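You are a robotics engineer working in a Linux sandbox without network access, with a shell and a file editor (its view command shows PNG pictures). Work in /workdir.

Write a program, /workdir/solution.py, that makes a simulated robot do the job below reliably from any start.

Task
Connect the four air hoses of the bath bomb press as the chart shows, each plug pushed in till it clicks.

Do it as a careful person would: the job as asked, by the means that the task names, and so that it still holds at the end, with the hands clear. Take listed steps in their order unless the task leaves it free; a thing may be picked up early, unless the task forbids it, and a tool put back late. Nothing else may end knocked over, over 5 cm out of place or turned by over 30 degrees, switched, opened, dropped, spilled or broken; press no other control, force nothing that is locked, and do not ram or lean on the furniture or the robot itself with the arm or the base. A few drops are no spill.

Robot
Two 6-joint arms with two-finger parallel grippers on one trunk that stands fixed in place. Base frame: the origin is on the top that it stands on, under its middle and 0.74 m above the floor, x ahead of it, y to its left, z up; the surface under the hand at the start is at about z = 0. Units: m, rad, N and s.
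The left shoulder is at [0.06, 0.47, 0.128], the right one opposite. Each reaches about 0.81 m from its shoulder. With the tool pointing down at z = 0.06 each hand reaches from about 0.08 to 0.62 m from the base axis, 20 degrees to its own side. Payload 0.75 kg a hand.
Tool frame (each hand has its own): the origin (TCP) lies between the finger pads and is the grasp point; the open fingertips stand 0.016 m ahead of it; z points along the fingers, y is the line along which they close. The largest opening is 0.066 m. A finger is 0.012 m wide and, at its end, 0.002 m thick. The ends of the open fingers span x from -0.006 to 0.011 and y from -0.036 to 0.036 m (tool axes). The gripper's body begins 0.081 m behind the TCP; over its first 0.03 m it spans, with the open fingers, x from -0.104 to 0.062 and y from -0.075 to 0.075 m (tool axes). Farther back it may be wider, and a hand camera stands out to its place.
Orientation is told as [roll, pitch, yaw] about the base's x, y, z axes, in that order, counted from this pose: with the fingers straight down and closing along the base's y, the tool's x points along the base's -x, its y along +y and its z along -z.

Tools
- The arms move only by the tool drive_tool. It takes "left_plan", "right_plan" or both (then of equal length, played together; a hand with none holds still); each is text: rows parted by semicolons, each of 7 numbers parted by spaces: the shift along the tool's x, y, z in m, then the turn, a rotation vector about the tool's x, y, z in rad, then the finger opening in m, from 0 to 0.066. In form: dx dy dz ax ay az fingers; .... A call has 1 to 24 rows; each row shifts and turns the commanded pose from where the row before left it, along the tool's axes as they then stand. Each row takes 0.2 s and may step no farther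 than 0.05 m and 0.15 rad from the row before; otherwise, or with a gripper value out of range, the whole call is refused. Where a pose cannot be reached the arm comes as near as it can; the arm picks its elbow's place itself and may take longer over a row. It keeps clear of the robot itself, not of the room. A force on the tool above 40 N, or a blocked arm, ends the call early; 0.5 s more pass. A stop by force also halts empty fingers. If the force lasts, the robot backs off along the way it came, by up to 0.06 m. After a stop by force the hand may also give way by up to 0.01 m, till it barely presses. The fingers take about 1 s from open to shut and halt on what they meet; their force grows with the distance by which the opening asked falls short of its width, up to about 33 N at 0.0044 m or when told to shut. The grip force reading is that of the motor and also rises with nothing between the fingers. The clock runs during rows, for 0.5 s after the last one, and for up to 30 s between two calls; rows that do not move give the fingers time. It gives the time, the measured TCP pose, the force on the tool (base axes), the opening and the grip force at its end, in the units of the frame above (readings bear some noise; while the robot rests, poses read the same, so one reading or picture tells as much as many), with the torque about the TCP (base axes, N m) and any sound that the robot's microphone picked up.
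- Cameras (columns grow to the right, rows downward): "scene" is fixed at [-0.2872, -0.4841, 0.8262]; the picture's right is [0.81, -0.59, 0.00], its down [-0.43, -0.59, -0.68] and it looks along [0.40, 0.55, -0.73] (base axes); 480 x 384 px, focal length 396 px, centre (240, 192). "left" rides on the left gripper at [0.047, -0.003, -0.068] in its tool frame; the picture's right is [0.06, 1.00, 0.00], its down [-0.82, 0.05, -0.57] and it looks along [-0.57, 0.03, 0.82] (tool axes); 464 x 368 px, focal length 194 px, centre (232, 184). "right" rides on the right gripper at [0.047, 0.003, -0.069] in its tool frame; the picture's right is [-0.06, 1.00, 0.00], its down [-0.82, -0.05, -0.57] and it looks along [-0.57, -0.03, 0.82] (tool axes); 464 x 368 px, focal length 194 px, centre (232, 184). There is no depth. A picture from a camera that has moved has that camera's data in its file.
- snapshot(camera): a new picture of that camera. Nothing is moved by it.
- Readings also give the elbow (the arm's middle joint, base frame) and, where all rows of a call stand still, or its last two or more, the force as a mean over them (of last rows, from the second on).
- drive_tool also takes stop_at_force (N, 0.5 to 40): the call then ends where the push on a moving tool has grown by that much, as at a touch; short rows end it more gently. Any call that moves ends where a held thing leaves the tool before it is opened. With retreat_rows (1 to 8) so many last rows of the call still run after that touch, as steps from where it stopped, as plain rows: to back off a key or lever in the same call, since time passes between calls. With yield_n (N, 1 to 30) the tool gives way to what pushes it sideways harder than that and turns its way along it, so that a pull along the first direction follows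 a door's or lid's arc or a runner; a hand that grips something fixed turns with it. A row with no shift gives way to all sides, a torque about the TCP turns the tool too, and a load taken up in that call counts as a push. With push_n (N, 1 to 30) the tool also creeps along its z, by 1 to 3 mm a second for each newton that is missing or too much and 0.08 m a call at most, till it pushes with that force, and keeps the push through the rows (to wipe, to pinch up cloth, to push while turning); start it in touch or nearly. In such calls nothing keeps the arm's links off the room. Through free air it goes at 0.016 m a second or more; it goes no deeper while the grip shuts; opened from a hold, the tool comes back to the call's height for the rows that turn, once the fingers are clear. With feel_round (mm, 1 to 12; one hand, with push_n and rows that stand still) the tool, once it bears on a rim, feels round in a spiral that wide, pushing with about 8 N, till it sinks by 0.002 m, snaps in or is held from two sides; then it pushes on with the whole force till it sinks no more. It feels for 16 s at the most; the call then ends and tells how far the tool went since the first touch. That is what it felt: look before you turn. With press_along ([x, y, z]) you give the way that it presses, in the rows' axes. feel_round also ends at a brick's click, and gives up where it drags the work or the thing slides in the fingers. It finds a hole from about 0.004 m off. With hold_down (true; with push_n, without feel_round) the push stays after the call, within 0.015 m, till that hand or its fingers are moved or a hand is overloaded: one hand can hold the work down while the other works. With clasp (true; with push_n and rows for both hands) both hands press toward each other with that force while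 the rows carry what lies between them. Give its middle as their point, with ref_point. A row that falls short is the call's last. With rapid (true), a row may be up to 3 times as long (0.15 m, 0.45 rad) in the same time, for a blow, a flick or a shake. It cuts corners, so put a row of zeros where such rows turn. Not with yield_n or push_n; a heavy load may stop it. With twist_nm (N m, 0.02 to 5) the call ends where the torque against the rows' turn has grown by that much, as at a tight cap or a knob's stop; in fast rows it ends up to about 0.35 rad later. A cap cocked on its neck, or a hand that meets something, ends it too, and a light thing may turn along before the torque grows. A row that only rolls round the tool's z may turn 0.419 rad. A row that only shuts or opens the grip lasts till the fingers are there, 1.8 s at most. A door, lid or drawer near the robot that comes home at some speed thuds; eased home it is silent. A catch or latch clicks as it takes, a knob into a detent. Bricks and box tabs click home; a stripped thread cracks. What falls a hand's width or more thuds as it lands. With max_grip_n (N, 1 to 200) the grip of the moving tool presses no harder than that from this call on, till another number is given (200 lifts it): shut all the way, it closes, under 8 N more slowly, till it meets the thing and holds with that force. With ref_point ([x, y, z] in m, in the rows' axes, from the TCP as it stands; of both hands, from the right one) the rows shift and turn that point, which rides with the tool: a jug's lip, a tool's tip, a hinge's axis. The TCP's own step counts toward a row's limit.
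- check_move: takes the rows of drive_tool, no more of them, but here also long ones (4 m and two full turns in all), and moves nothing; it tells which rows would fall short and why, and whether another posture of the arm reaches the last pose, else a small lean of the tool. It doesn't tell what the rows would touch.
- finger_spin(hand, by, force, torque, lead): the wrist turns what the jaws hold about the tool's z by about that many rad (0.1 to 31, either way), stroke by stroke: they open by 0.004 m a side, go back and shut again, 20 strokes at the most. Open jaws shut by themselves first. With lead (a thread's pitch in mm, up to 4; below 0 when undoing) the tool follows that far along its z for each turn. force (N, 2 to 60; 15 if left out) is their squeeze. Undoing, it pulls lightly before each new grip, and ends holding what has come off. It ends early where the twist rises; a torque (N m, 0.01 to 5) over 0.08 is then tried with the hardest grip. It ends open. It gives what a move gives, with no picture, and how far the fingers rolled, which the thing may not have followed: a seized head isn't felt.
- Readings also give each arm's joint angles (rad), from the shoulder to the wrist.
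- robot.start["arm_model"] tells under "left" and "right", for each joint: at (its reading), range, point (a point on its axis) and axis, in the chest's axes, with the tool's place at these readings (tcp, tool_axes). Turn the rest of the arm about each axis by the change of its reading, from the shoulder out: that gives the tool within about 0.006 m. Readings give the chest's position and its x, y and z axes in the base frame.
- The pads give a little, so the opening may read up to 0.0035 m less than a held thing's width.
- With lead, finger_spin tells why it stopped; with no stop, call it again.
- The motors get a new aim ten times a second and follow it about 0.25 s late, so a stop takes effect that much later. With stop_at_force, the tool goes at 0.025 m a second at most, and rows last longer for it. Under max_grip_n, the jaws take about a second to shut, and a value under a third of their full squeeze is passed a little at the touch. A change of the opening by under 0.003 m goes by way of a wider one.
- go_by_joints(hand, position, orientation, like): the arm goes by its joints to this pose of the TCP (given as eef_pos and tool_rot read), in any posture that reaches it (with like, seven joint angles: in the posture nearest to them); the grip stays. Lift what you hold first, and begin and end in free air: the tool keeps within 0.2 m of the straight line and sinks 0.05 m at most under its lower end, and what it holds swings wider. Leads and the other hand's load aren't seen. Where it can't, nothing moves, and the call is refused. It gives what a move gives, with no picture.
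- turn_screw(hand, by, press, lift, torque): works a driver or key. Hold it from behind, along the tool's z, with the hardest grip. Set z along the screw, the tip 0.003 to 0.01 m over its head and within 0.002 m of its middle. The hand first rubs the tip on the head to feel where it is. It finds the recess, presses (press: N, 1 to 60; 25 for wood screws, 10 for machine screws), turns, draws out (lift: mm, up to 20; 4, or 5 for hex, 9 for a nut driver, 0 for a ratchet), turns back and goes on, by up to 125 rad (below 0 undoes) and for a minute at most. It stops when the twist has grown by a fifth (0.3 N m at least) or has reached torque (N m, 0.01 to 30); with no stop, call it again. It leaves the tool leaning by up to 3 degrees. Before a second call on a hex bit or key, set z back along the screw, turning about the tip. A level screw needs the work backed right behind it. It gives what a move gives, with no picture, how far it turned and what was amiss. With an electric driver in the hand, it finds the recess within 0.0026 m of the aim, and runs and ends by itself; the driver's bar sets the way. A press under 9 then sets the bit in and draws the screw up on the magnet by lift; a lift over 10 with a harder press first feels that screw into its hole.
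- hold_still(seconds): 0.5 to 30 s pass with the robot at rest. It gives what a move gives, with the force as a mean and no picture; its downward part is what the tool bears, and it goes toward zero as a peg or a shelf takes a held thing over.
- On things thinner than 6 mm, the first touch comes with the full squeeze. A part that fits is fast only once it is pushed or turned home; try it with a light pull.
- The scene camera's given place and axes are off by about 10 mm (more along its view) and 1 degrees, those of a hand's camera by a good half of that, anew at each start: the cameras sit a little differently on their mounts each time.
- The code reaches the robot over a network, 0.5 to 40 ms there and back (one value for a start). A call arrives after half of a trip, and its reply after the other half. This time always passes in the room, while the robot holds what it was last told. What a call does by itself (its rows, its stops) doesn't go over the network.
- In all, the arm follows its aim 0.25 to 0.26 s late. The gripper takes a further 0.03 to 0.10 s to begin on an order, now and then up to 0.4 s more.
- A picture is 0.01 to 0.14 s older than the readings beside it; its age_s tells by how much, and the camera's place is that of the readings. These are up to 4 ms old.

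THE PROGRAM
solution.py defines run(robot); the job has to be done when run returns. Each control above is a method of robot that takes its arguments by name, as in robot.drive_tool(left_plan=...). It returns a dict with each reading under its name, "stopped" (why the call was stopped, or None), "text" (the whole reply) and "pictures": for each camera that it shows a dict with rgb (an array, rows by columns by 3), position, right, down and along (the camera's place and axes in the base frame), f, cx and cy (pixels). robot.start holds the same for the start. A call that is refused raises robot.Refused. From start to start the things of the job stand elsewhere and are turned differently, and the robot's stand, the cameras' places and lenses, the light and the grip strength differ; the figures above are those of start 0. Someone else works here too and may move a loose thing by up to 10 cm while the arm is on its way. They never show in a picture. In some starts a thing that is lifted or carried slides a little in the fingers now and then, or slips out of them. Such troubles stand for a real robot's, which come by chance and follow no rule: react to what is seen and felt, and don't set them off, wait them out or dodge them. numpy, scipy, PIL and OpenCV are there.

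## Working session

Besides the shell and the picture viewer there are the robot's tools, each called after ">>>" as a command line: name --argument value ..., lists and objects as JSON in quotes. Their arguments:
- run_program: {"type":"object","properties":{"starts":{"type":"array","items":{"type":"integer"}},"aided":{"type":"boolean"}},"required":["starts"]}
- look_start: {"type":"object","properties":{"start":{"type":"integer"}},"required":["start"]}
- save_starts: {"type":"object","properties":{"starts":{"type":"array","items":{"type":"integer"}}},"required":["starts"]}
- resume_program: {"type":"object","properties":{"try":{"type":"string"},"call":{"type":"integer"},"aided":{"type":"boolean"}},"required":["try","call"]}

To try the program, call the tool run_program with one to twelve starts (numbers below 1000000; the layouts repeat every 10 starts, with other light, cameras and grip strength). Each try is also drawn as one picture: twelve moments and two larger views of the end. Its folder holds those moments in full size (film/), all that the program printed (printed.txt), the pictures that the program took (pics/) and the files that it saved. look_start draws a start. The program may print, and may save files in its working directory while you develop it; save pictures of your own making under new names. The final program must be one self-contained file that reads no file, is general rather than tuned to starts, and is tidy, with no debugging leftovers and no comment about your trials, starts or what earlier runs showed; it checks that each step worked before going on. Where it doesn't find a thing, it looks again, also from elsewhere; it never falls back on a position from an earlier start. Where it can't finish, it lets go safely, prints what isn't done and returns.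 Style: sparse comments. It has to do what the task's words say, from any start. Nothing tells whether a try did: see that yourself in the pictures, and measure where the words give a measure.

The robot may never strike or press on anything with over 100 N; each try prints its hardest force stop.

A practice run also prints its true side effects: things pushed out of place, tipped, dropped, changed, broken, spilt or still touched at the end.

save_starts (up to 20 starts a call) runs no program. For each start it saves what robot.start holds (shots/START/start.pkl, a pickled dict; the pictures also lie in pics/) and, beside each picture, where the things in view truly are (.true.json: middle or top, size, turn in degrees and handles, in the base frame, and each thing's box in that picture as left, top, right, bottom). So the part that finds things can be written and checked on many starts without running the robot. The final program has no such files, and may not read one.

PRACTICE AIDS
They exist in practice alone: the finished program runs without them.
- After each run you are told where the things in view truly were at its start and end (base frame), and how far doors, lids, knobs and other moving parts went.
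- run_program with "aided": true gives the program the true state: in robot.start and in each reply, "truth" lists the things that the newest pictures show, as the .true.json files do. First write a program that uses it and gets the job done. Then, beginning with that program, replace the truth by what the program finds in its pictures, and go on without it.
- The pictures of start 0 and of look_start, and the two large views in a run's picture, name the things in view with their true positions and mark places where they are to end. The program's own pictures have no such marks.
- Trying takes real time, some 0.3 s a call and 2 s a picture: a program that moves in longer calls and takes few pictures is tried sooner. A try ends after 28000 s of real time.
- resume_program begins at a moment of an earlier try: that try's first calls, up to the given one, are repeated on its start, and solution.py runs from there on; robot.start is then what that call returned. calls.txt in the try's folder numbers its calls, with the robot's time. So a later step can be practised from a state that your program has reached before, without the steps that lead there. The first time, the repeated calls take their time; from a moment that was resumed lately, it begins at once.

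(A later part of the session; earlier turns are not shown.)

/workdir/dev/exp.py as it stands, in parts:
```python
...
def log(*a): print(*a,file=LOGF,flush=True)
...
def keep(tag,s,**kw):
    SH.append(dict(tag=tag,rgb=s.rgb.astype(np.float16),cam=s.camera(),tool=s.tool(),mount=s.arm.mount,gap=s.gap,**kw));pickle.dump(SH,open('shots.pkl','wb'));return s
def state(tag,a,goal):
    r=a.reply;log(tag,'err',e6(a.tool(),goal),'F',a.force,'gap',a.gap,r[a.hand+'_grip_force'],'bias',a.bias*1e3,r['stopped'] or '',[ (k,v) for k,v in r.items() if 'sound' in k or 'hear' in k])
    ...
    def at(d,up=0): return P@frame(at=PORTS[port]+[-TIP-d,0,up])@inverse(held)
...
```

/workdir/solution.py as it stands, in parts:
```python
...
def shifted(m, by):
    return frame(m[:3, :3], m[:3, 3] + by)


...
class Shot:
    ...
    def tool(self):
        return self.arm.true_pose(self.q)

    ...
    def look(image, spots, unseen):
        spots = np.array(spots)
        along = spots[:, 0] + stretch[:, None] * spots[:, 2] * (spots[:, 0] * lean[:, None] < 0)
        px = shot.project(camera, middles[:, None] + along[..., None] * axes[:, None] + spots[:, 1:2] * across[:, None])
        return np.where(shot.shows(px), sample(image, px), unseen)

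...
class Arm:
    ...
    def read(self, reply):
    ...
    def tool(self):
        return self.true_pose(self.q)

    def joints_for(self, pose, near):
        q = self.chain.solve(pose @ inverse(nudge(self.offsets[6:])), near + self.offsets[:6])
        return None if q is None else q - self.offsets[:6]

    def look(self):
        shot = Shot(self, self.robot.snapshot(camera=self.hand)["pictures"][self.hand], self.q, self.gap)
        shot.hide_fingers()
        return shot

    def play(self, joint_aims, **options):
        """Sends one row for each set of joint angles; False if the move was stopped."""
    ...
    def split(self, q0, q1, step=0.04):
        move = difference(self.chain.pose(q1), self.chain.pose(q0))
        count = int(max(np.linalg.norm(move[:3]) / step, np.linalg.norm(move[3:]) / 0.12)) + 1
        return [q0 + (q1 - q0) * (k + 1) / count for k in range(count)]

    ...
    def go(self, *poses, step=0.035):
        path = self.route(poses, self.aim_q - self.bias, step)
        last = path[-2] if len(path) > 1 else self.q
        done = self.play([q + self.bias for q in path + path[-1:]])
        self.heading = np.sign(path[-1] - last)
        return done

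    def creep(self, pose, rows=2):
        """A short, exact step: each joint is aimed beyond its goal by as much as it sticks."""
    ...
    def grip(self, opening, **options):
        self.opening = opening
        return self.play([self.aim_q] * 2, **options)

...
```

```bash
cd /workdir; cat src/b_see.py
```

```text
def sample(image, pixels):
    return map_coordinates(image, [pixels[..., 1], pixels[..., 0]], order=1, mode="nearest")


class Shot:
    """A hand camera's picture, white-balanced, with the arm's state."""

    def __init__(self, arm, picture, q, gap):
        self.arm, self.q, self.gap = arm, q, gap
        self.focal = picture["f"]
        self.centre = np.array([picture["cx"], picture["cy"]]) - 0.5
        rgb = picture["rgb"].astype(np.float32)
        flat = cv2.GaussianBlur(rgb, (0, 0), 2)[::4, ::4].reshape(-1, 3)
        bright = flat[flat.sum(1) > 0.6 * np.percentile(flat.sum(1), 95)]
        self.rgb = cv2.GaussianBlur(rgb / np.median(bright, axis=0), (0, 0), 0.7)
        self.grey = self.rgb.mean(2)
        self.size = np.array(self.grey.shape[::-1])
        self.hidden = np.zeros(self.grey.shape, np.uint8)

    def tool(self):
        return self.arm.true_pose(self.q)

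    def camera(self):
        return self.tool() @ self.arm.mount

    def project(self, camera, points):
        p = (points - camera[:3, 3]) @ camera[:3, :3]
        return np.where(p[..., 2:] > 0.005, p[..., :2] / np.maximum(p[..., 2:], 0.005), 50) * self.focal + self.centre

    def rays(self, camera, pixels):
        flat = (np.asarray(pixels, float) - self.centre) / self.focal
        return unit(np.concatenate([flat, np.ones_like(flat[..., :1])], -1) @ camera[:3, :3].T)

    def hide_fingers(self):
        bulge = [[0.032, 0.060, -0.035], [0.020, 0.028, -0.022]]
        for side in (1, -1):
            outline = (np.vstack([bulge, FINGER]) + [0, self.gap / 2, 0]) * [1, side, 1]
            px = self.project(self.arm.mount, outline)
            top = px[-1] + 9 * (px[-1] - px[-2])
            edge = self.centre[0] + side * 2000
            polygon = np.vstack([[edge, px[0, 1]], px, top, [edge, top[1]]])
            cv2.fillPoly(self.hidden, [polygon.round().astype(np.int32)], 1)
        self.hidden = cv2.dilate(self.hidden, np.ones((3, 3), np.uint8))

    def shows(self, pixels, despite_fingers=False):
        inside = ((pixels > 1) & (pixels < self.size - 2)).all(-1)
        at = np.clip(pixels.round().astype(int), 0, self.size - 1)
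        return inside & (despite_fingers | (self.hidden[at[..., 1], at[..., 0]] == 0))

    def normals(self, camera, points, along, outward):
        px = self.project(camera, points)
        tangent = unit(self.project(camera, points + 1e-4 * along) - px)
        normal = tangent[:, ::-1] * [1, -1]
        side = ((self.project(camera, points + 1e-4 * outward) - px) * normal).sum(1)
        return px, normal * np.where(side < 0, -1, 1)[:, None]

    def find_edges(self, image, pixels, normals, reach, least, despite_fingers=False):
        """Steepest rise of the image along each normal: whether there is one, and where."""
        steps = np.arange(-reach - 1, reach + 1.01, 0.25)
        line = pixels[:, None] + normals[:, None] * steps[:, None]
        profile = sample(image, line)
        rise = profile[:, 8:] - profile[:, :-8]
        shown = self.shows(line, despite_fingers)
        rise = np.where(shown[:, 8:] & shown[:, :-8], rise, -9)
        best = (rise * (1 - 0.3 * (steps[4:-4] / reach) ** 2)).argmax(1)
        rows, near = np.arange(len(pixels)), np.clip(best[:, None] + np.arange(-3, 4), 0, rise.shape[1] - 1)
        peak, around = rise[rows, best], rise[rows[:, None], near]
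        weight = np.maximum(around - 0.8 * peak[:, None], 0) + 1e-9
        offset = (weight * steps[near + 4]).sum(1) / weight.sum(1)
        found = (peak > least) & (around.min(1) > -9) & (np.abs(offset) < reach - 0.3)
        return found, pixels + normals * offset[:, None]


def finger_samples(gap):
    points, along, outward = [], [], []
    for side, (k, count) in itertools.product((1, -1), enumerate((14, 5, 14))):
        a, b = (FINGER[k:k + 2] + [0, gap / 2, 0]) * [1, side, 1]
        for t in np.linspace(0.12, 0.88, count):
            points.append(a + t * (b - a))
            along.append(b - a)
            outward.append([1, 0, 0] if k == 0 else [0, -side, 0])
    return np.array(points), np.array(along), np.array(outward, float)


def fit_mount(shots, told):
    """The camera's true place on its hand, from the outline of the fingers; None if not seen."""
    shot = shots[0]
    grey = np.mean([np.minimum(s.grey, 0.8) for s in shots], axis=0)
    soft = cv2.GaussianBlur(grey, (0, 0), 1.5)
    points, along, outward = finger_samples(shot.gap)
    normals = shot.normals(told, points, along, outward)[1]
    side = np.arange(-0.014, 0.0141, 0.001)
    grid = np.array(list(itertools.product(side, side, np.arange(-0.018, 0.0181, 0.002))))
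    px = shot.project(np.eye(4), place(inverse(told), points)[None] - grid[:, None])
    score = (sample(soft, px + 3 * normals) - sample(soft, px - 3 * normals)).mean(1)
    x = np.r_[grid[score.argmax()], 0, 0, 0]
    for reach in (5, 3, 2):
        px, normals = shot.normals(told @ nudge(x), points, along, outward)
        found, seen = shot.find_edges(grey, px, normals, reach, 0.08, True)
        x = robust_fit(lambda v: ((shot.project(told @ nudge(v), points) - seen) * normals).sum(1)[found] / 0.4,
                       x, [0.005] * 3 + [0.007] * 3, scale=reach)
    return told @ nudge(x) if found.mean() > 0.6 else None


def press_samples():
    """Points on the press's edges, with the edge's way, its bright side and its port (or -1)."""
    rows = []
    for left, right in BLOCKS:
        for y in np.arange(right + 0.005, left - 0.004, 0.006):
            rows.append([0, y, BLOCK_FOOT, 0, 1, 0, 0, 0, 1, -1])
        for (y, side), z in itertools.product(((left, -1), (right, 1)), np.arange(0.021, 0.063, 0.008)):
            if abs(y) < 0.24:
                rows.append([0, y, z, 0, 0, 1, 0, side, 0, -1])
    for k, port in enumerate(PORTS):
        for angle in np.arange(6) * 60 * DEG:
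            out, along = np.array([[0, np.cos(angle), np.sin(angle)], [0, -np.sin(angle), np.cos(angle)]])
            for slide in (-0.002, 0.002):
                rows.append([*(port + NUT_R * out + slide * along), *along, *out, k])
    rows = np.array(rows)
    return rows[:, :3], rows[:, 3:6], rows[:, 6:9], rows[:, 9].astype(int)


EDGES, EDGE_WAY, EDGE_BRIGHT, EDGE_PORT = press_samples()


def press_edges(shot, camera, reach):
    """Finds the press's edges near where a camera at this place in the press frame expects them."""
    px, normals = shot.normals(camera, EDGES, EDGE_WAY, EDGE_BRIGHT)
    view = camera[:3, 3] - EDGES
    facing = (unit(view)[:, 0] < -0.4) & (np.linalg.norm(view, axis=1) < 0.36) & shot.shows(px)
    found, seen = shot.find_edges(shot.rgb[..., 2], px, normals, reach, 0.07)
    inner = shot.rgb[..., 0] - shot.rgb[..., 2]
    found &= facing & ((EDGE_PORT < 0) | (sample(inner, seen - 1.2 * normals) > 0.07))
    return np.flatnonzero(found), seen[found], normals[found], facing


def edge_misses(shot, camera, edges):
    index, seen, normals, _ = edges
    return ((shot.project(camera, EDGES[index]) - seen) * normals).sum(1)


def find_nuts(shot):
    """Pixels of the ports' brass nuts: small brass blobs, darker in the middle, on a bright ground."""
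    red, green, blue = shot.rgb.transpose(2, 0, 1)
    brass = ((red - blue) / (3 * shot.grey + 0.2) > 0.075) & (green > 0.55 * red) & (shot.hidden == 0)
    nuts = []
    for outline in cv2.findContours(brass.astype(np.uint8), cv2.RETR_EXTERNAL, cv2.CHAIN_APPROX_NONE)[0]:
        m = cv2.moments(outline)
        if m["m00"] < 20 or m["m00"] < 0.85 * cv2.contourArea(cv2.convexHull(outline)):
            continue
        middle = np.array([m["m10"], m["m01"]]) / m["m00"]
        spokes = outline[:, 0] - middle
        ring = sample(red, middle + 0.7 * spokes)
        if sample(red, middle[None])[0] < 0.8 * np.percentile(ring, 25) and \
                np.median(sample(blue, middle + 1.4 * spokes)) > 0.35:
            nuts.append(middle)
    return np.array(nuts).reshape(-1, 2)


def press_frame(x, y, yaw):
    return frame(turn([0, 0, yaw]), [x, y, 0])


def match_nuts(shot):
    """Tells which port each nut is: (port numbers, pixels, press x, y and yaw), or None."""
    nuts, camera = find_nuts(shot), shot.camera()
    rays = shot.rays(camera, nuts)
    nuts, rays = nuts[rays[:, 2] < -0.1], rays[rays[:, 2] < -0.1]
    spots = (camera[:3, 3] + rays * (PORTS[0, 2] - camera[2, 3]) / rays[:, 2:])[:, :2]
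    spread = np.r_[0.1, 0.2, 0.2, [0.006] * 3, [0.05] * 3]
    tried, results = set(), []
    for (a, b), (i, j) in itertools.product(itertools.permutations(range(len(nuts)), 2),
                                            itertools.combinations(range(len(PORTS)), 2)):
        way = (spots[a] - spots[b]) / (PORTS[i, 1] - PORTS[j, 1])
        if not 0.65 < np.linalg.norm(way) < 1.5 or unit(way)[1] < 0.6:
            continue
        gaps = np.linalg.norm(spots[a] + np.outer(PORTS[:, 1] - PORTS[i, 1], way) - spots[:, None], axis=2)
        pairs = tuple((n, gaps[n].argmin()) for n in range(len(nuts)) if gaps[n].min() < 0.016)
        if len({p for _, p in pairs}) < max(3, len(pairs)) or pairs in tried:
            continue
        tried.add(pairs)
        seen, ports = nuts[[n for n, _ in pairs]], [p for _, p in pairs]
        guess = np.r_[spots[a] - PORTS[i, 1] * unit(way), np.arctan2(-way[0], way[1]), np.zeros(6)]

        def local(v):
            return inverse(press_frame(*v[:3])) @ camera @ nudge(v[3:])

        def misses(v):
            return (shot.project(local(v), PORTS[ports]) - seen).ravel() / 0.6

        x = robust_fit(misses, guess, spread, np.r_[guess[:2], np.zeros(7)], steps=6, scale=30)
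        cost = (misses(x) ** 2).sum() + ((x / spread)[2:] ** 2).sum()
        edges = press_edges(shot, local(x), 5)
        support = (EDGE_PORT[edges[0]] < 0).sum() / max((edges[3] & (EDGE_PORT < 0)).sum(), 1)
        results.append((12 * len(ports) - cost + 20 * support, ports, seen, x[:3]))
    results.sort(key=lambda r: -r[0])
    rivals = [r for r in results[1:] if np.linalg.norm(r[3][:2] - results[0][3][:2]) > 0.03]
    if not results or results[0][0] < 30 or (rivals and rivals[0][0] > results[0][0] - 8):
        return None
    return results[0][1:]


def calibrate(arms, shots, matches, press):
    """Fits the joints' zero errors and the press's place to the pictures; gives the press's frame."""
    each = np.r_[np.array([1.2, 0.7, 0.7, 3, 2, 4]) * DEG, [0.0007] * 3, [0.005] * 3]
    spread = np.r_[np.tile(each, len(arms)), 0.1, 0.1, 0.2]
    x = np.r_[np.concatenate([a.offsets for a in arms]), press[:2, 3], np.arctan2(press[1, 0], press[0, 0])]
    mean = np.r_[np.zeros(len(x) - 3), x[-3:]]

    def cameras(v):
        for k, arm in enumerate(arms):
            arm.offsets = v[12 * k:12 * k + 12].copy()
        back = inverse(press_frame(*v[-3:]))
        return [back @ s.camera() for s in shots]

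    def nut_misses(v):
        return np.concatenate([(s.project(c, PORTS[m[0]]) - m[1]).ravel()
                               for s, c, m in zip(shots, cameras(v), matches) if m]) / 0.7

    if any(matches):
        x = robust_fit(nut_misses, x, spread, mean, scale=50)
        x = robust_fit(nut_misses, x, spread, mean, scale=3)
    for reach in (5, 3, 2):
        edges = [press_edges(s, c, reach) for s, c in zip(shots, cameras(x))]
        x = robust_fit(lambda v: np.concatenate([edge_misses(*view) for view in zip(shots, cameras(v), edges)]),
                       x, spread, mean, steps=3, scale=reach / 3)
    cameras(x)
    return press_frame(*x[-3:])
```

```bash
cd /workdir; cat src/c_plug.py src/d_arm.py
```

```text
def plug_radius(x):
    nose = np.sqrt(np.maximum(NIPPLE_R ** 2 - np.maximum(x - TIP + NIPPLE_R, 0) ** 2, 0))
    cone = np.interp(x, [TAIL, -BARREL_END], [TAIL_R, CONE_R], left=0)
    return np.where(x > BARREL_END, nose, np.where(x < -BARREL_END, cone, BARREL_R))


def plug_outline(eye):
    """The plug's outline from an eye in its frame: points, ways, outsides, brass, barrel behind."""
    rows, axis = [], np.array([1.0, 0, 0])
    bearing, away = np.arctan2(eye[2], eye[1]), np.hypot(eye[1], eye[2])

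    def spoke(angle):
        return np.array([0, np.cos(bearing + angle), np.sin(bearing + angle)])

    for x0, x1, r0, r1, count, brass in ((-0.012, 0.012, BARREL_R, BARREL_R, 9, 0),
                                         (0.016, TIP - NIPPLE_R, NIPPLE_R, NIPPLE_R, 4, 1),
                                         (TAIL, -BARREL_END, TAIL_R, CONE_R, 5, 1)):
        slope = (r1 - r0) / (x1 - x0)
        angle = np.arccos(np.clip((r0 + slope * (eye[0] - x0)) / away, -1, 1))
        for side, x in itertools.product((1, -1), np.linspace(x0 + 0.001, x1 - 0.001, count)):
            out = spoke(side * angle)
            rows.append([*(x * axis + (r0 + slope * (x - x0)) * out), *(axis + slope * out), *out, brass])
    for end, angle in itertools.product((1, -1), np.arange(-75, 76, 12.5) * DEG):
        angle += np.pi * (end * eye[0] > BARREL_END)
        rows.append([*(end * BARREL_END * axis + BARREL_R * spoke(angle)), *spoke(angle + np.pi / 2),
                     *(end * axis + spoke(angle)), 0])
    ball = (TIP - NIPPLE_R) * axis
    ahead = unit(np.cross(spoke(np.pi / 2), eye - ball))
    for angle in np.arange(-60, 61, 20) * DEG:
        out = np.cos(angle) * ahead + np.sin(angle) * spoke(np.pi / 2)
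        rows.append([*(ball + NIPPLE_R * out), *np.cross(out, unit(eye - ball)), *out, 1])
    rows = np.array(rows)
    points, along, outward, brass = rows[:, :3], rows[:, 3:6], rows[:, 6:9], rows[:, 9] > 0
    sight = unit(eye - points)
    normal = unit(np.cross(sight, along))
    normal *= np.sign((normal * outward).sum(1))[:, None]
    reach = np.arange(-0.04, 0.04, 0.0005)

    def meets(aside):
        ray = (points + aside * normal)[:, None] + sight[:, None] * reach[:, None]
        return np.hypot(ray[..., 1], ray[..., 2]) < plug_radius(ray[..., 0])

    outer, inner = meets(0.0007), meets(-0.0007)
    covered = np.where(brass, (outer | inner)[:, reach > 0.005].any(1), outer.any(1))
    keep = ~covered & ~(brass & outer[:, reach >= 0].any(1))
    return points[keep], along[keep], normal[keep], brass[keep], outer.any(1)[keep]


def paint_strength(shot, colour):
    """An image that is high on this colour and rises linearly across its edges."""
    red, green, blue = shot.rgb.transpose(2, 0, 1)
    return {"red": red - green, "blue": blue - red, "yellow": green - blue, "brass": green - blue,
            "black": 0.7 * (1 - shot.rgb.max(2))}[colour]


def paint_share(shot, colour):
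    """For each pixel, from 0 to 1, how much it looks like this colour."""
    red, green, blue = shot.rgb.transpose(2, 0, 1)
    top = shot.rgb.max(2)

    def above(value, low, high):
        return np.clip((value - low) / (high - low), 0, 1)

    if colour == "black":
        return above(-top, -0.72, -0.5) * above(-(top - shot.rgb.min(2)) / (top + 0.1), -0.4, -0.25)
    strength = {"red": red - 1.15 * green, "blue": blue - np.maximum(red, 0.9 * green)}.get(colour, green - blue)
    return above(strength / (top + 0.1), 0.1, 0.28)


def plug_likeness(shot, colour, middles, axes, shares):
    """How well plugs with these middles and axes match the picture, about 1 at best."""
    camera = shot.camera()
    sight = unit(camera[:3, 3] - middles)
    across = unit(np.cross(axes, sight))
    lean = (axes * sight).sum(1)
    stretch = np.minimum(BARREL_R * np.abs(lean) / np.sqrt(1.01 - lean ** 2), 0.0095)
    paint, brass = shares

    def look(image, spots, unseen):
        spots = np.array(spots)
        along = spots[:, 0] + stretch[:, None] * spots[:, 2] * (spots[:, 0] * lean[:, None] < 0)
        px = shot.project(camera, middles[:, None] + along[..., None] * axes[:, None] + spots[:, 1:2] * across[:, None])
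        return np.where(shot.shows(px), sample(image, px), unseen)

    barrel = look(paint, [(x, y, 0) for x in (-0.0095, -0.004, 0.004, 0.0095) for y in (-0.005, 0, 0.005)], 0.3).mean(1)
    beside = look(paint, [(x, y, 0) for y in (-0.0105, 0.0105) for x in (-0.01, 0, 0.01)], 0.5).reshape(-1, 2, 3).mean(2)
    shoulders = look(paint, [(x, y, np.sign(x) * 0.6) for x in (-0.0185, 0.018) for y in (-0.0068, 0.0068)], 0.5).mean(1)
    nipple = look(brass, [(0.0175, 0, 0.8), (0.0215, 0, 0.3)], 0.2).mean(1)
    cone = look(brass, [(-0.017, 0, -0.7), (-0.0205, 0, -0.3)], 0.2).mean(1)
    hose = look(paint, [(x, y, 0) for x in (-0.03, -0.034, -0.038) for y in (-0.002, 0, 0.002)], 0.5)
    beyond = look(paint, [(x, y, 0) for x in (0.032, 0.036, 0.04) for y in (-0.002, 0, 0.002)], 0.3)
    lead = hose.reshape(-1, 3, 3).max(2).mean(1) - beyond.reshape(-1, 3, 3).max(2).mean(1)
    return barrel * (0.55 + 0.2 * lead + 0.25 * np.minimum(nipple, cone) - 0.35 * beside.min(1)
                     - 0.1 * beside.max(1) - 0.25 * shoulders + 0.2 * (nipple + cone - 2))


def spot_plugs(shot, colour, where, height=BARREL_R, pitches=(0,)):
    """Plugs of a colour in one picture whose middles pass the test where(): (score, pose), best first."""
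    shares = paint_share(shot, colour), paint_share(shot, "brass")
    camera = shot.camera()
    rows, columns = np.nonzero((shares[0] > 0.5) & (shot.hidden == 0))
    rays = shot.rays(camera, np.c_[columns, rows])
    rays = rays[rays[:, 2] < -0.2]
    middles = camera[:3, 3] + rays * (height - camera[2, 3]) / rays[:, 2:]
    middles = np.unique(np.round(middles[:, :2] / 0.0015), axis=0) * 0.0015
    middles = np.c_[middles, np.full(len(middles), height)]
    middles = middles[where(middles) & (np.linalg.norm(middles - camera[:3, 3], axis=1) < 0.4)]
    ring = np.array([[np.cos(a), np.sin(a), 0] for a in np.arange(8) * np.pi / 4])
    solid = sample(shares[0], shot.project(camera, middles[:, None] + 0.0045 * ring)).mean(1) > 0.8
    near_brass = sample(shares[1], shot.project(camera, middles[:, None] + 0.02 * unit(
        np.vstack([ring + k * np.roll(ring, 1, axis=0) for k in (0, 0.35, 1, 2.9)])))).max(1, initial=0) > 0.4
    middles = middles[solid & near_brass]
    axes = np.array([[np.cos(a) * np.cos(p * DEG), np.sin(a) * np.cos(p * DEG), np.sin(p * DEG)]
                     for a in np.arange(0, 360, 7.5) * DEG for p in pitches])
    if not len(middles):
        return []
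    scores = np.array([plug_likeness(shot, colour, middles, np.tile(a, (len(middles), 1)), shares) for a in axes])
    found = []
    while scores.max() > 0.4:
        a, m = np.unravel_index(scores.argmax(), scores.shape)
        found.append((scores[a, m], axis_frame(middles[m], axes[a])))
        local = place(inverse(found[-1][1]), middles)
        scores[:, (np.abs(local[:, 0]) < 0.026) & (np.abs(local[:, 1]) < 0.012)] = 0
    return found


def fit_plug(views, colour, guess, spread, reaches=(5, 3, 2), start=None, in_hand=False):
    """Fits a plug's outline in views of (shot, camera); gives its pose and the share of the outline seen."""
    def posed(v):
        return guess @ nudge(np.r_[v[:3], 0, v[3:]])

    x = np.zeros(5)
    if start is not None:
        local = inverse(guess) @ start
        x = np.r_[local[:3, 3], -np.arcsin(local[2, 0]), np.arctan2(local[1, 0], local[0, 0])]
    images = [(-paint_strength(s, colour), -paint_strength(s, "brass")) for s, _ in views]
    for reach in reaches:
        data, expected = [], 0
        for (shot, camera), pair in zip(views, images):
            local = inverse(posed(x)) @ camera
            points, along, outward, brass, backed = plug_outline(local[:3, 3])
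            px, normals = shot.normals(local, points, along, outward)
            for image, part in zip(pair, (~brass, brass & ~(backed & (colour == "yellow")))):
                free = in_hand and (colour != "black" or image is pair[1])
                found, seen = shot.find_edges(image, px[part], normals[part], reach, 0.06, free)
                data.append((shot, camera, points[part][found], seen[found], normals[part][found]))
                expected += shot.shows(px[part] + 2 * normals[part], free).sum()

        def misses(v):
            back = inverse(posed(v))
            return np.concatenate([((s.project(back @ c, p) - u) * n).sum(1) for s, c, p, u, n in data]) / 0.7

        x = robust_fit(misses, x, spread, steps=3, scale=reach / 2)
    return posed(x), (np.abs(misses(x)) < 1.5).sum() / max(expected, 25)


class Arm:
    """One arm: its calibration, and moves that allow for its joints' friction."""
    STICTION = np.array([0.0058, 0.0095, 0.0085, 0.0035, 0.003, 0.005])

    def __init__(self, robot, hand):
        self.robot, self.hand, self.side = robot, hand, 1 if hand == "left" else -1
        self.chain = Chain(robot.start, hand)
        self.offsets = np.zeros(12)
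        self.read(robot.start)
        picture = robot.start["pictures"].get(hand) or robot.snapshot(camera=hand)["pictures"][hand]
        axes = squared_up(np.c_[picture["right"], picture["down"], picture["along"]])
        self.mount = inverse(self.chain.pose(self.q)) @ frame(axes, picture["position"])
        self.aim, self.aim_q = self.chain.pose(self.q), self.q
        self.opening = min(self.gap, OPEN)
        self.bias, self.heading = np.zeros(6), np.zeros(6)

    def read(self, reply):
        told = frame(tool_rot(*reply[self.hand + "_tool_rot"]), reply[self.hand + "_eef_pos"])
        rough = np.array(reply[self.hand + "_joint angles"])[Chain.JOINTS]
        fine = self.chain.solve(told, rough)
        self.q = fine if fine is not None and np.abs(fine - rough).max() < 0.05 else rough
        self.gap = reply[self.hand + "_finger_gap"]
        self.force = np.array(reply[self.hand + "_contact_force"])
        self.reply = reply

    def true_pose(self, q):
        return self.chain.pose(q + self.offsets[:6]) @ nudge(self.offsets[6:])

    def tool(self):
        return self.true_pose(self.q)

    def joints_for(self, pose, near):
        q = self.chain.solve(pose @ inverse(nudge(self.offsets[6:])), near + self.offsets[:6])
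        return None if q is None else q - self.offsets[:6]

    def look(self):
        shot = Shot(self, self.robot.snapshot(camera=self.hand)["pictures"][self.hand], self.q, self.gap)
        shot.hide_fingers()
        return shot

    def play(self, joint_aims, **options):
        """Sends one row for each set of joint angles; False if the move was stopped."""
        for first in range(0, len(joint_aims), 24):
            rows, before = [], self.q
            for q in joint_aims[first:first + 24]:
                pose = self.chain.pose(q)
                step = inverse(self.aim) @ pose
                rows.append(" ".join(f"{v:.6f}" for v in (*step[:3, 3], *turn_vector(step[:3, :3]), self.opening)))
                self.aim, self.aim_q = pose, q
            self.read(self.robot.drive_tool(**{self.hand + "_plan": "; ".join(rows)}, **options))
            if self.reply["stopped"]:
                self.aim, self.aim_q, self.bias = self.chain.pose(self.q), self.q, np.zeros(6)
                return False
        return True

    def split(self, q0, q1, step=0.04):
        move = difference(self.chain.pose(q1), self.chain.pose(q0))
        count = int(max(np.linalg.norm(move[:3]) / step, np.linalg.norm(move[3:]) / 0.12)) + 1
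        return [q0 + (q1 - q0) * (k + 1) / count for k in range(count)]

    def route(self, poses, q, step=0.035):
        """Joint angles along straight lines through the poses; None if they leave the arm's reach."""
        path, start = [], self.true_pose(q)
        for pose in poses:
            move = difference(pose, start)
            count = int(max(np.linalg.norm(move[:3]) / step, np.linalg.norm(move[3:]) / 0.12)) + 1
            for share in np.arange(1, count + 1) / count:
                q = self.joints_for(frame(turn(move[3:] * share) @ start[:3, :3], start[:3, 3] + move[:3] * share), q)
                if q is None:
                    return None
                path.append(q)
            start = pose
        return path

    def go(self, *poses, step=0.035):
        path = self.route(poses, self.aim_q - self.bias, step)
        last = path[-2] if len(path) > 1 else self.q
        done = self.play([q + self.bias for q in path + path[-1:]])
        self.heading = np.sign(path[-1] - last)
        return done

    def creep(self, pose, rows=2):
        """A short, exact step: each joint is aimed beyond its goal by as much as it sticks."""
        goal, before = self.joints_for(pose, self.q), self.q
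        way = np.sign(goal - before)
        lead = self.bias + way * self.STICTION * np.where(way == self.heading, 1, 0.75)
        aim = np.where(np.abs(goal - before) > 0.0006, goal + lead, self.aim_q)
        start = self.aim_q
        done = self.play([start + (aim - start) * min(k + 1, rows) / rows for k in range(rows + 1)])
        lag, moved = self.aim_q - self.q, np.abs(self.q - before) > 0.0012
        self.heading = np.where(moved, np.sign(self.q - before), self.heading)
        if done:
            self.bias = np.where(moved, lag - self.heading * self.STICTION,
                                 np.clip(self.bias, lag - self.STICTION, lag + self.STICTION))
        return done

    def grip(self, opening, **options):
        self.opening = opening
        return self.play([self.aim_q] * 2, **options)
```

```bash
cd /workdir; cat dev/exp.py dev/show.py dev/load.py dev/lr.py dev/mont.py
```

```text
import pickle
LOGF=open('log.txt','w'); SH=[]
def log(*a): print(*a,file=LOGF,flush=True)
np.set_printoptions(precision=1,suppress=True,linewidth=200)
def e6(a,b): return difference(a,b)*[1e3,1e3,1e3,57.3,57.3,57.3]
def survey(robot):
    arms=[Arm(robot,h) for h in HANDS];shots=[]
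    for a in arms:
        p=a.tool()[:3,3];a.opening=OPEN
        a.go(tool_pose([.2,p[1],p[2]+.01],0,0),tool_pose([.18,.33*a.side,.25],0,0))
    for a in arms:
        mine=[]
        for x,y,z,yaw,t in[(.17,.2,.2,-15,35),(.19,.13,.13,-15,45),(.2,.02,.13,-20,35),(.14,.0,.14,0,-10),(.2,.1,.1,25,30),(.2,.22,.1,-20,35)]:
            a.go(tool_pose([x,y*a.side,z],yaw*a.side,t));mine.append(a.look())
        a.go(tool_pose([.18,.33*a.side,.25],0,0))
        a.mount=fit_mount(mine,a.mount)
        for s in mine: s.hidden[:]=0;s.hide_fingers()
        shots+=mine
    M=[match_nuts(s) for s in shots]
    P=calibrate(arms,shots,M,press_frame(*np.median([m[2] for m in M if m],axis=0)))
    return arms,shots,P
def keep(tag,s,**kw):
    SH.append(dict(tag=tag,rgb=s.rgb.astype(np.float16),cam=s.camera(),tool=s.tool(),mount=s.arm.mount,gap=s.gap,**kw));pickle.dump(SH,open('shots.pkl','wb'));return s
def state(tag,a,goal):
    r=a.reply;log(tag,'err',e6(a.tool(),goal),'F',a.force,'gap',a.gap,r[a.hand+'_grip_force'],'bias',a.bias*1e3,r['stopped'] or '',[ (k,v) for k,v in r.items() if 'sound' in k or 'hear' in k])
def run(robot):
    arms,shots,P=survey(robot)
    a=arms[0];col='black';port=1;TILT=25
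    c=[p for s in shots for sc,p in spot_plugs(s,col,lambda m:place(inverse(P),m)[:,0]<-.005) if sc>.8]
    plug=max(c,key=lambda p:p[0,3])
    t=TILT*DEG;gx=.0035;gz=.0165-(.0068-np.sin(t)*(.0092-gx))/np.cos(t)
    hold=inverse(tool_pose([0,0,0],0,TILT));hold[:3,3]=[gx,0,gz]
    G=plug@inverse(hold);a.opening=.034
    a.go(shifted(G,[0,0,.1]),shifted(G,[0,0,.035]));views=[]
    for dz in(.035,.018):
        a.creep(shifted(G,[0,0,dz]));state('pre',a,shifted(G,[0,0,dz]))
        s=a.look();views.append((s,s.camera()));plug,sh=fit_plug(views,col,plug,[.004,.004,.002,.03,.1],(8,5,3,2));G=axis_frame(plug[:3,3],plug[:3,0]*[1,1,0])@inverse(hold);log(plug[:3,3]*1e3,plug[:3,0]*57,sh);keep('pre',s,plug=plug)
    for dz in(.008,0,0):
        a.creep(shifted(G,[0,0,dz]));state('down',a,shifted(G,[0,0,dz]))
    keep('at',a.look(),plug=plug)
    a.grip(0);state('grip',a,G);held=inverse(a.tool())@plug;keep('grip',a.look(),plug=plug)
    a.go(shifted(G,[0,0,.06]));state('lift',a,G);s=keep('lift',a.look(),plug=a.tool()@held)
    def at(d,up=0): return P@frame(at=PORTS[port]+[-TIP-d,0,up])@inverse(held)
    a.go(at(.05,.03),at(.03,.01));
    for d,up in((.025,.005),(.018,0),(.012,0),(.006,0),(.003,0)):
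        a.creep(at(d,up));state('app',a,at(d,up));keep('app',a.look(),plug=a.tool()@held,P=P)
    keep('other',arms[1].look())
    log(a.reply['text']);log(a.reply.get('truth'))
exec(open('/workdir/dev/load.py').read())
def draw(d,Z=3,crop=(150,110,330,290),marks=True):
    im=(np.clip(d['rgb'].astype(np.float32)*.75,0,1)**.8*255).astype(np.uint8)[...,::-1];im=cv2.resize(im,None,fx=Z,fy=Z,interpolation=cv2.INTER_CUBIC)
    def pr(P): q=place(inverse(d['cam']),P);return ((q[:,:2]/np.maximum(q[:,2:],.005)*194.4+[232,184])*Z-.5).round().astype(int)
    if marks and d.get('plug') is not None:
        for p in pr(place(d['plug'],plug_outline(place(inverse(d['plug']),d['cam'][:3,3]))[0])): cv2.circle(im,tuple(p),1,(0,255,0),-1)
    if marks and d.get('P') is not None:
        for p in pr(place(d['P'],EDGES)): cv2.circle(im,tuple(p),1,(255,0,255),-1)
    im=im[crop[1]*Z:crop[3]*Z,crop[0]*Z:crop[2]*Z][::-1,::-1].copy();cv2.putText(im,str(d['tag']),(3,15),0,.5,(0,255,255));return im
if __name__=='__main__':
    D=pickle.load(open(f'/workdir/runs/{sys.argv[1]}/shots.pkl','rb'));mode=sys.argv[2]
    I=[int(i) for i in sys.argv[3:]] or range(len(D))
    if mode=='z': mont([draw(dict(D[i],tag=f"{i} {D[i]['tag']}"),3,(157,90,307,250)) for i in I],'/workdir/dev/a.png',4)
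    else: mont([draw(dict(D[i],tag=f"{i} {D[i]['tag']}"),1,(0,0,464,368)) for i in I],'/workdir/dev/a.png',4)
import glob,sys,pickle,os
sys.path.insert(0,'/workdir/dev')
from mont import mont
exec(compile(''.join(open(f).read() for f in sorted(glob.glob('/workdir/src/*.py'))),'/tmp/all.py','exec'))
open('/tmp/all.py','w').write(''.join(open(f).read() for f in sorted(glob.glob('/workdir/src/*.py'))))
np.set_printoptions(precision=4,suppress=True,linewidth=200)
exec(open('/workdir/dev/load.py').read())
import time
class A: pass
def loadrun(run):
    L=pickle.load(open(f'/workdir/runs/{run}/log.pkl','rb'));st=L[-1][2];arms={}
    for h in HANDS:
        a=A();a.hand=h;a.chain=Chain(st,h);a.offsets=np.zeros(12);a.true_pose=lambda q,a=a:Arm.true_pose(a,q);p=st['pictures'][h]
        a.mount=inverse(frame(tool_rot(*st[h+'_tool_rot']),st[h+'_eef_pos']))@frame(squared_up(np.c_[p['right'],p['down'],p['along']]),p['position']);arms[h]=a
    S=[];truth={}
    for tag,h,r,last in L:
        if h not in HANDS: continue
        a=arms[h];q=a.chain.solve(frame(tool_rot(*last[h+'_tool_rot']),last[h+'_eef_pos']),np.array(last[h+'_joint angles'])[Chain.JOINTS])
        S.append(Shot(a,r['pictures'][h],q,last[h+'_finger_gap']))
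        for t in r['truth']: truth[(t['name'],tuple(np.round(t['centre'],2)))]=t
    return arms,S,list(truth.values())
if __name__=='__main__':
  for run in('007_start10','007_start7','007_start15','004_start2'):
    arms,S,truth=loadrun(run);t0=time.time()
    for a in arms.values(): a.mount=fit_mount([s for s in S if s.arm is a][:4],a.mount)
    for s in S: s.hide_fingers()
    M=[match_nuts(s) for s in S];print(run,[(i,m[0].__repr__().replace('np.int64','').replace('(','').replace(')','').replace(' ','')) for i,m in enumerate(M) if m],time.time()-t0)
    P=calibrate(list(arms.values()),S,M,press_frame(*np.median([m[2] for m in M if m],axis=0)))
    tp=[t for t in truth if 'press' in t['name']][0];PT=press_frame(*tp['centre'][:2],(tp['yaw']+90)*DEG)@frame(at=[-.0875,0,0])
    print(difference(P,PT)*[1e3,1e3,1e3,57,57,57],[a.offsets/DEG for a in arms.values()],time.time()-t0)
    print(' '.join('%d:%.2f'%(len(e[0]),1.48*np.median(abs(edge_misses(s,inverse(P)@s.camera(),e)))) for s in S for e in [press_edges(s,inverse(P)@s.camera(),2)] if len(e[0])))
    for i,s in enumerate(S):
        if run[2]=='4' and i%3: continue
        o=''
        for c in CHART:
            for sc,pose in spot_plugs(s,c,lambda m:(place(inverse(P),m)[:,0]<-.005)):
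                pose,sh=fit_plug([(s,s.camera())],c,pose,[.004,.004,.0001,.001,.2]);w=PT@inverse(P)@pose
                ts=[t for t in truth if t['name']==c+' hose plug'];t=min(ts,key=lambda t:np.linalg.norm(t['centre']-w[:3,3]))
                e=(place(w,[.001,0,0])-t['centre'])*1e3
                o+=' %s %.1f/%.1f(%.0f %.0f %.0f)'%(c[:3],sc,sh,e[0],e[1],(np.arctan2(w[1,0],w[0,0])/DEG-t['yaw']-90+180)%360-180)
        if o and run in('007_start7','007_start10'):print(i,o)
    print(time.time()-t0)
import sys,cv2,numpy as np
def mont(files,out,cols,scale=1.0):
    ims=[cv2.imread(f) if isinstance(f,str) else f for f in files]
    ims=[cv2.resize(i,None,fx=scale,fy=scale,interpolation=cv2.INTER_CUBIC) for i in ims]
    h=max(i.shape[0] for i in ims);w=max(i.shape[1] for i in ims)
    rows=(len(ims)+cols-1)//cols
    M=np.zeros((rows*h,cols*w,3),np.uint8)
    for k,i in enumerate(ims):
        M[k//cols*h:k//cols*h+i.shape[0],k%cols*w:k%cols*w+i.shape[1]]=i
    cv2.imwrite(out,M)
if __name__=='__main__':
    mont(sys.argv[4:],sys.argv[1],int(sys.argv[2]),float(sys.argv[3]))
```

View /workdir/start0/pics/000_scene.png

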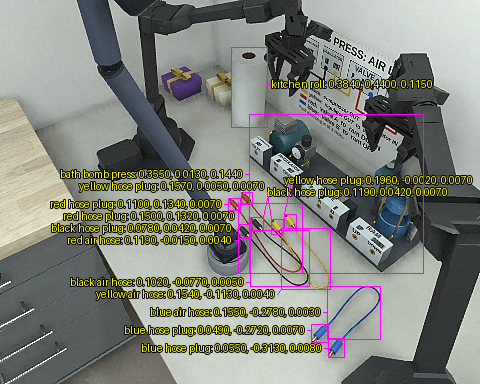

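```bash
cd /workdir; ls runs/009_start6 runs/009_start6/film; cat runs/009_start6/log.txt; tail -8 runs/009_start6/calls.txt | cut -c1-400; python3 dev/show.py 009_start6 z
```

```text
runs/009_start6:
calls.txt
film
film.png
log.txt
pics
printed.txt
shots.pkl
solution.py

runs/009_start6/film:
00_0s.png
01_7s.png
02_12s.png
03_19s.png
04_24s.png
05_31s.png
06_31s.png
07_42s.png
08_48s.png
09_54s.png
10_60s.png
11_60s.png
pre err [ 1.7  1.3 -1.4  0.4 -0.5  0.2] F [ 1.9 -1.5  3.1] gap 0.034 0.1 bias [ 0.7 -3.8 -2.   8.   0.  -7.4]  []
[195.5 154.5   4.4] [15.7 54.8  0.3] 0.9583333333333334
pre err [ 0.4 -0.9  0.5  0.1  0.1 -0.2] F [ 1.  -0.4  2.8] gap 0.034 0.0 bias [ 0.6 -6.7  4.1  8.2 -4.8 -1.5]  []
[195.5 154.7   4.2] [15.6 54.8  1.2] 0.9574468085106383
down err [-0.3  0.5 -0.4  0.1 -0.1  0. ] F [ 0.6 -0.7  3.7] gap 0.034 0.0 bias [ 0.6 -7.2  2.4 16.8 -4.8 -4.8]  []
down err [-0.2 -0.3  1.7 -0.4  0.1  0.1] F [-1.3 -2.2  7. ] gap 0.034 0.0 bias [ 2.8 -0.9  0.5  7.3 -3.2 -3.6]  []
down err [ 0.  -0.4  1.7  0.  -0.2 -0. ] F [-1.9  4.6  5.2] gap 0.034 0.3 bias [-0.7  1.4  5.3 10.9 -9.  -5.9]  []
grip err [-0.4 -0.1  1.6  0.4 -0.3 -0.1] F [-1.8  4.6  6.7] gap 0.0136 32.7 bias [-0.7  1.4  5.3 10.9 -9.  -5.9]  []
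lift err [ 0.   1.8 50.4  1.3  0.3 -0.2] F [-0.2  0.1 -5. ] gap 0.0136 32.9 bias [-0.7  1.4  5.3 10.9 -9.  -5.9]  []
app err [ 1.1 -0.  -1.4 -0.3  0.3  0.1] F [-3.2  2.6  1.3] gap 0.0136 33.4 bias [ 7.4 -1.7  4.8  2.6  0.9  9.4]  []
app err [-1.1  0.8 -1.   0.  -0.2  0.2] F [-4.1  4.3  1.3] gap 0.0136 32.9 bias [ 2.6 -1.  -1.7 13.9  2.6 -9.6]  []
app err [-0.2 -0.4 -0.7  0.2  0.3  0.1] F [-4.7  4.9 -1. ] gap 0.0136 32.8 bias [ 2.6 -5.4  2.6  6.3 -1.7 -4. ]  []
app err [-0.3  0.8 -0.3  0.1 -0.1 -0.3] F [-3.6  3.8 -0.7] gap 0.0136 32.6 bias [ 2.7 -3.3 -1.8 10.8  0.9 -2.3]  []
app err [-0.5 -2.  -0.3 -0.1  0.  -0. ] F [-4.4  4.8  0.5] gap 0.0136 32.8 bias [-1.3 -6.9  1.7  9.   0.9 -6.3]  []
t: 59.8
left_eef_pos: [0.3077, 0.226, 0.058]
left_tool_rot: [0.056, -0.44, -0.126]
left_contact_force: [-4.4, 4.8, 0.5]
left_wrist_torque: [-0.1, -0.06, 0.0]
left_finger_gap: 0.0136
left_grip_force: 32.8
left_joint angles: [0.984, 0.003, 0.0, 2.251, -0.576, 0.719, 1.279]
left_elbow: [0.093, 0.4199, 0.4278]
right_eef_pos: [0.1806, -0.3311, 0.2476]
right_tool_rot: [-0.012, -0.003, -0.005]
right_contact_force: [0.0, 0.8, -0.3]
right_wrist_torque: [-0.02, -0.01, -0.04]
right_finger_gap: 0.066
right_grip_force: 0.0
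right_joint angles: [0.867, -0.572, 0.0, 2.026, -0.01, 1.695, 0.869]
right_elbow: [-0.0131, -0.556, 0.4129]
left joints allow a turn about the tool's z of: [4.189, -1.745]
chest position: [0.0002, -0.0001, 0.128]
chest axes: [[1.0, 0.0, 0.0], [0.0, 1.0, 0.0], [0.0, 0.0, 1.0]]
[{'name': 'black air hose', 'centre': [0.174, 0.124, 0.018], 'corners': [[0.102, 0.067, 0.009], [0.134, 0.047, 0.005], [0.28, 0.225, 0.046], [0.261, 0.226, 0.045]], 'top_z': 0.046}, {'name': 'black hose plug', 'centre': [0.152, 0.177, 0.008], 'size': [0.015, 0.015, 0.05], 'yaw': -30.0, 'tilt': 90, 'foot_top_z': [-0.002, 0.018]}, {'name': 'black hose plug', 'centre': [0.303, 0.224, 0.046], 'size': [0.015, 0.015, 0.05], 'yaw': -100.0, 'tilt': 89, 'foot_top_z': [0.037, 0.055]}, {'name': 'yellow air hose', 'centre': [0.174, -0.038, 0.006], 'corners': [[0.123, -0.1, 0.008], [0.151, -0.116, 0.007], [0.233, 0.04, 0.007], [0.196, 0.055, 0.007]], 'top_z': 0.008}, {'name': 'yellow hose plug', 'centre': [0.204, 0.076, 0.007], 'size': [0.015, 0.015, 0.05], 'yaw': -22.0, 'tilt': 90, 'foot_top_z': [-0.003, 0.018]}, {'name': 'yellow hose plug', 'centre': [0.241, 0.061, 0.007], 'size': [0.015, 0.015, 0.05], 'yaw': -22.0, 'tilt': 90, 'foot_top_z': [-0.003, 0.018]}, {'name': 'red air hose', 'centre': [0.139, 0.013, 0.005], 'corners': [[0.074, 0.122, 0.008], [0.158, -0.095, 0.002], [0.187, -0.086, 0.005], [0.109, 0.135, 0.007]], 'top_z': 0.008}, {'name': 'red hose plug', 'centre': [0.062, 0.141, 0.008], 'size': [0.015, 0.015, 0.05], 'yaw': 32.0, 'tilt': 90, 'foot_top_z': [-0.002, 0.017]}, {'name': 'red hose plug', 'centre': [0.101, 0.156, 0.007], 'size': [0.015, 0.015, 0.05], 'yaw': 21.0, 'tilt': 90, 'foot_top_z': [-0.001, 0.016]}, {'name': 'blue air hose', 'centre': [0.197, -0.298, 0.003], 'corners': [[0.113, -0.3, 0.007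], [0.256, -0.331, 0.002], [0.266, -0.301, 0.002], [0.122, -0.258, 0.007]], 'top_z': 0.007}, {'name': 'blue hose plug', 'centre': [0.091, -0.296, 0.007], 'size': [0.015, 0.015, 0.05], 'yaw': 80.0, 'tilt': 90, 'foot_top_z': [-0.003, 0.018]}, {'name': 'blue hose plug', 'centre': [0.1, -0.254, 0.007], 'size': [0.015, 0.015, 0.05], 'yaw': 78.0, 'tilt': 90, 'foot_top_z': [-0.003, 0.018]}, {'name': 'bath bomb press', 'centre': [0.411, 0.084, 0.144], 'size': [0.52, 0.175, 0.288], 'yaw': -93.0, 'tilt': 0, 'foot_top_z': [0.0, 0.288]}, {'name': 'kitchen roll', 'centre': [0.434, 0.49, 0.115], 'size': [0.112, 0.112, 0.23], 'yaw': 110.0, 'tilt': 0, 'foot_top_z': [0.0, 0.23]}, {'name': 'box lid', 'centre': [0.444, 0.64, 0.057], 'size': [0.109, 0.109, 0.052], 'yaw': -95.0, 'tilt': 0, 'foot_top_z': [0.031, 0.083]}, {'name': 'gift box', 'centre': [0.444, 0.64, 0.029], 'size': [0.101, 0.101, 0.057], 'yaw': -95.0, 'tilt': 0, 'foot_top_z': [0.0, 0.057]}]
46 56.2 s snapshot
47 57.4 s drive_tool
48 57.5 s snapshot
49 58.6 s drive_tool
50 58.7 s snapshot
51 59.8 s drive_tool
52 59.9 s snapshot
53 59.9 s snapshot
```

View /workdir/dev/a.png

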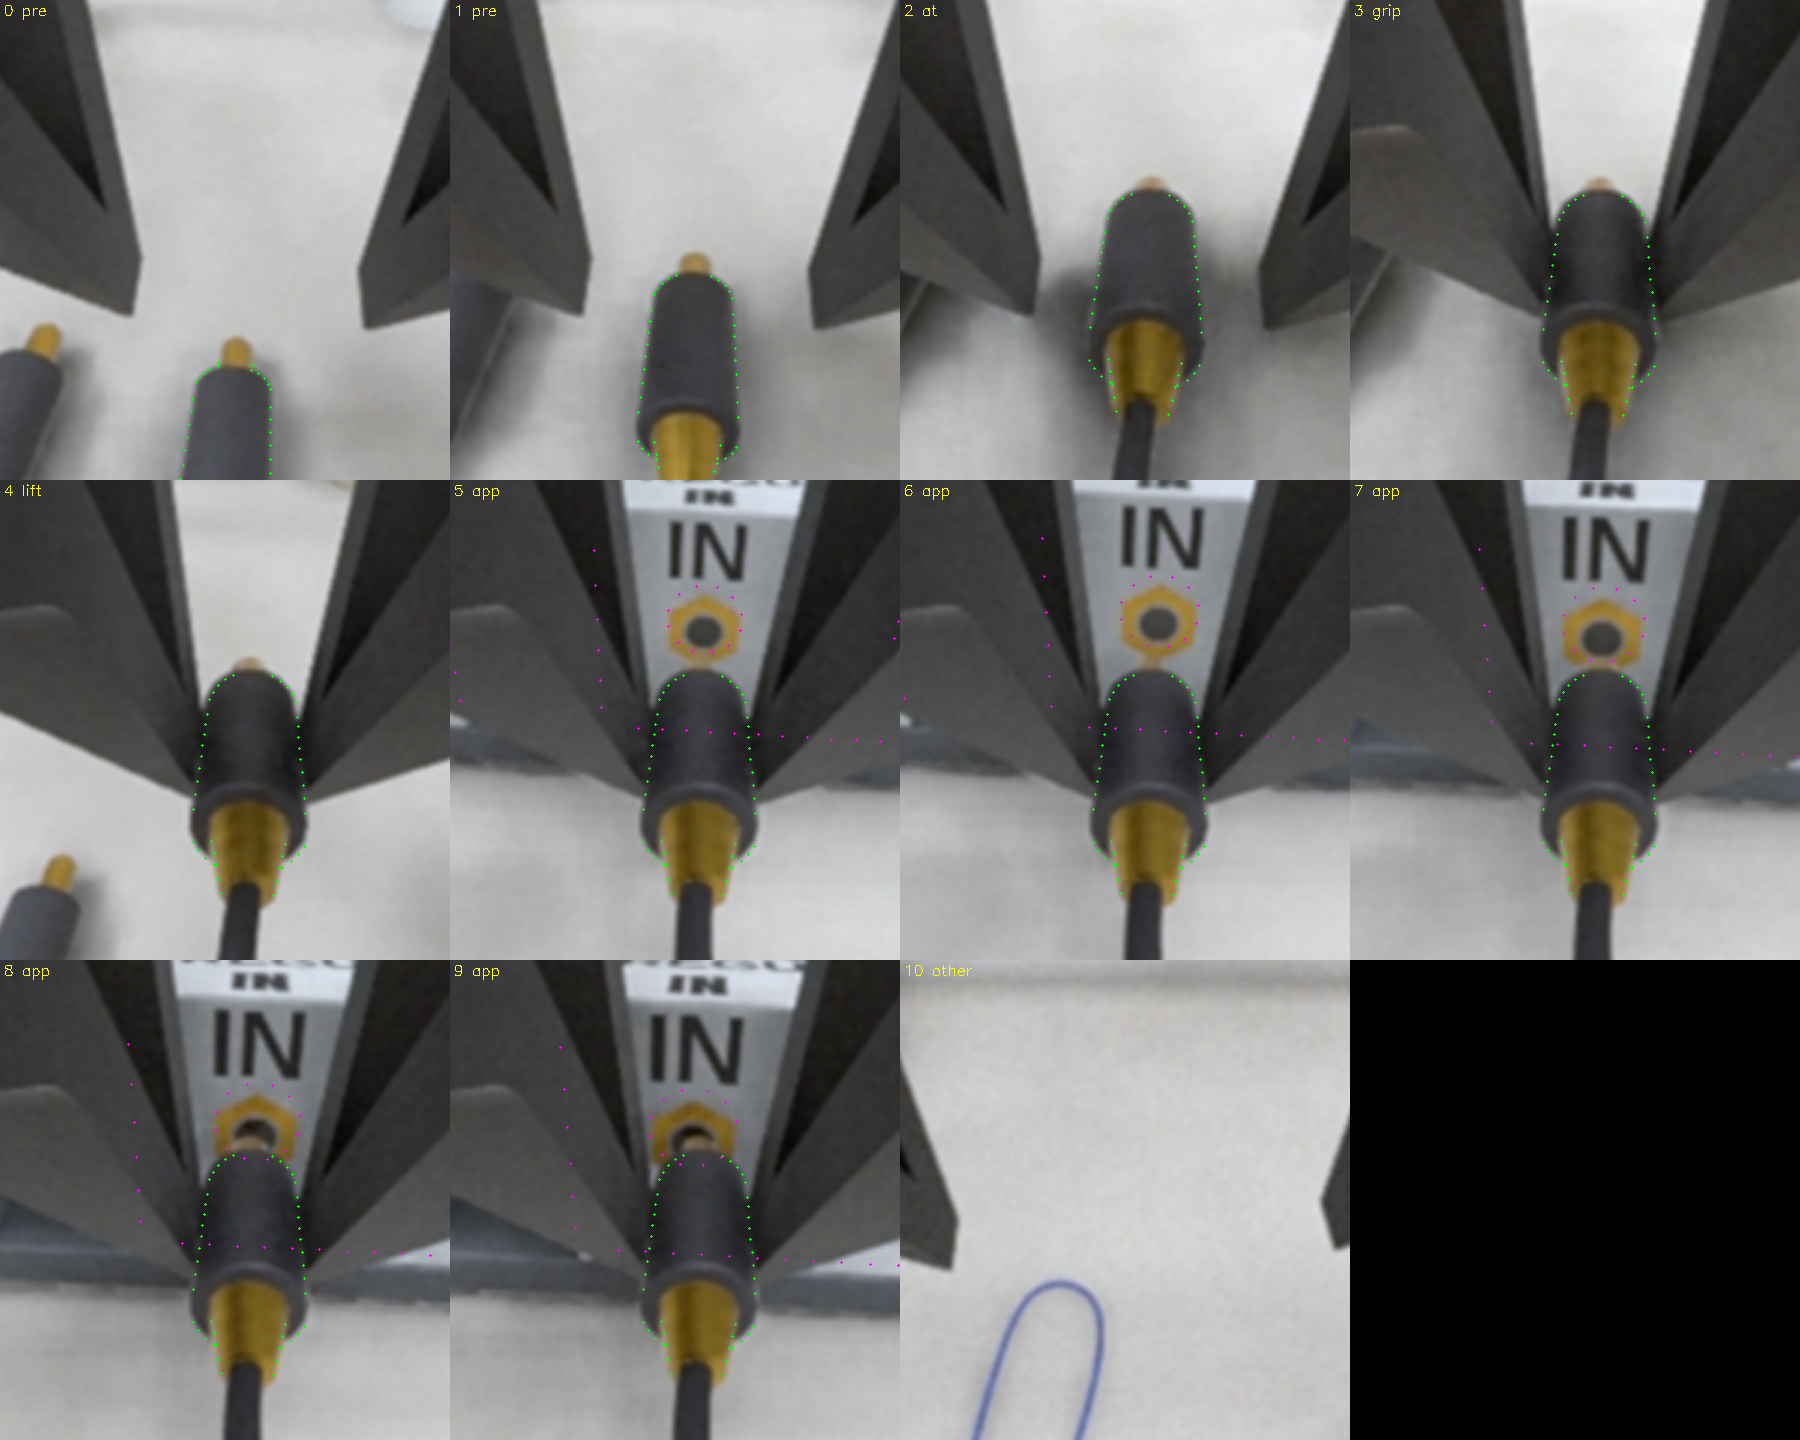

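```bash
cd /workdir; python3 - <<'E'
s=open('dev/exp.py').read()
s=s[:s.index("    for d,up in((.025")]
s+='''    for d,up in((.018,0),(.010,0),(.003,0)):
        a.creep(at(d,up));state('app',a,at(d,up));keep('app',a.look(),plug=a.tool()@held,P=P)
    def tr():
        return [(t['centre'],t['yaw'],t['tilt']) for t in a.robot.snapshot(camera='left').get('truth',[]) if t['name']==col+' hose plug' and t['centre'][2]>.02 or 'press' in t['name']]
    base=a.aim_q.copy();q0=a.joints_for(at(.003),a.q)
    for d in np.arange(0,-.032,-.003):
        a.play([base+a.joints_for(at(d),a.q)-q0]*2);state('push %.0f'%(d*1e3),a,at(0));log(a.reply.keys() if d==0 else '',[l for l in a.reply['text'].split('\\n') if not l.startswith(('left','right','chest','t:'))],tr());keep('push',a.look(),plug=a.tool()@held,P=P)
    for d in np.arange(-.024,.006,.006):
        a.play([base+a.joints_for(at(d),a.q)-q0]*2);state('pull %.0f'%(d*1e3),a,at(0));log([l for l in a.reply['text'].split('\\n') if not l.startswith(('left','right','chest','t:'))],tr())
    a.play([a.q]*2);a.grip(.034);keep('open',a.look(),P=P);G=a.tool();a.go(shifted(G,[-.02,0,.04]));keep('away',a.look(),P=P);log(tr())
'''
open('dev/exp.py','w').write(s)
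E
cat src/*.py dev/exp.py > solution.py
```

```text
(no output)
```

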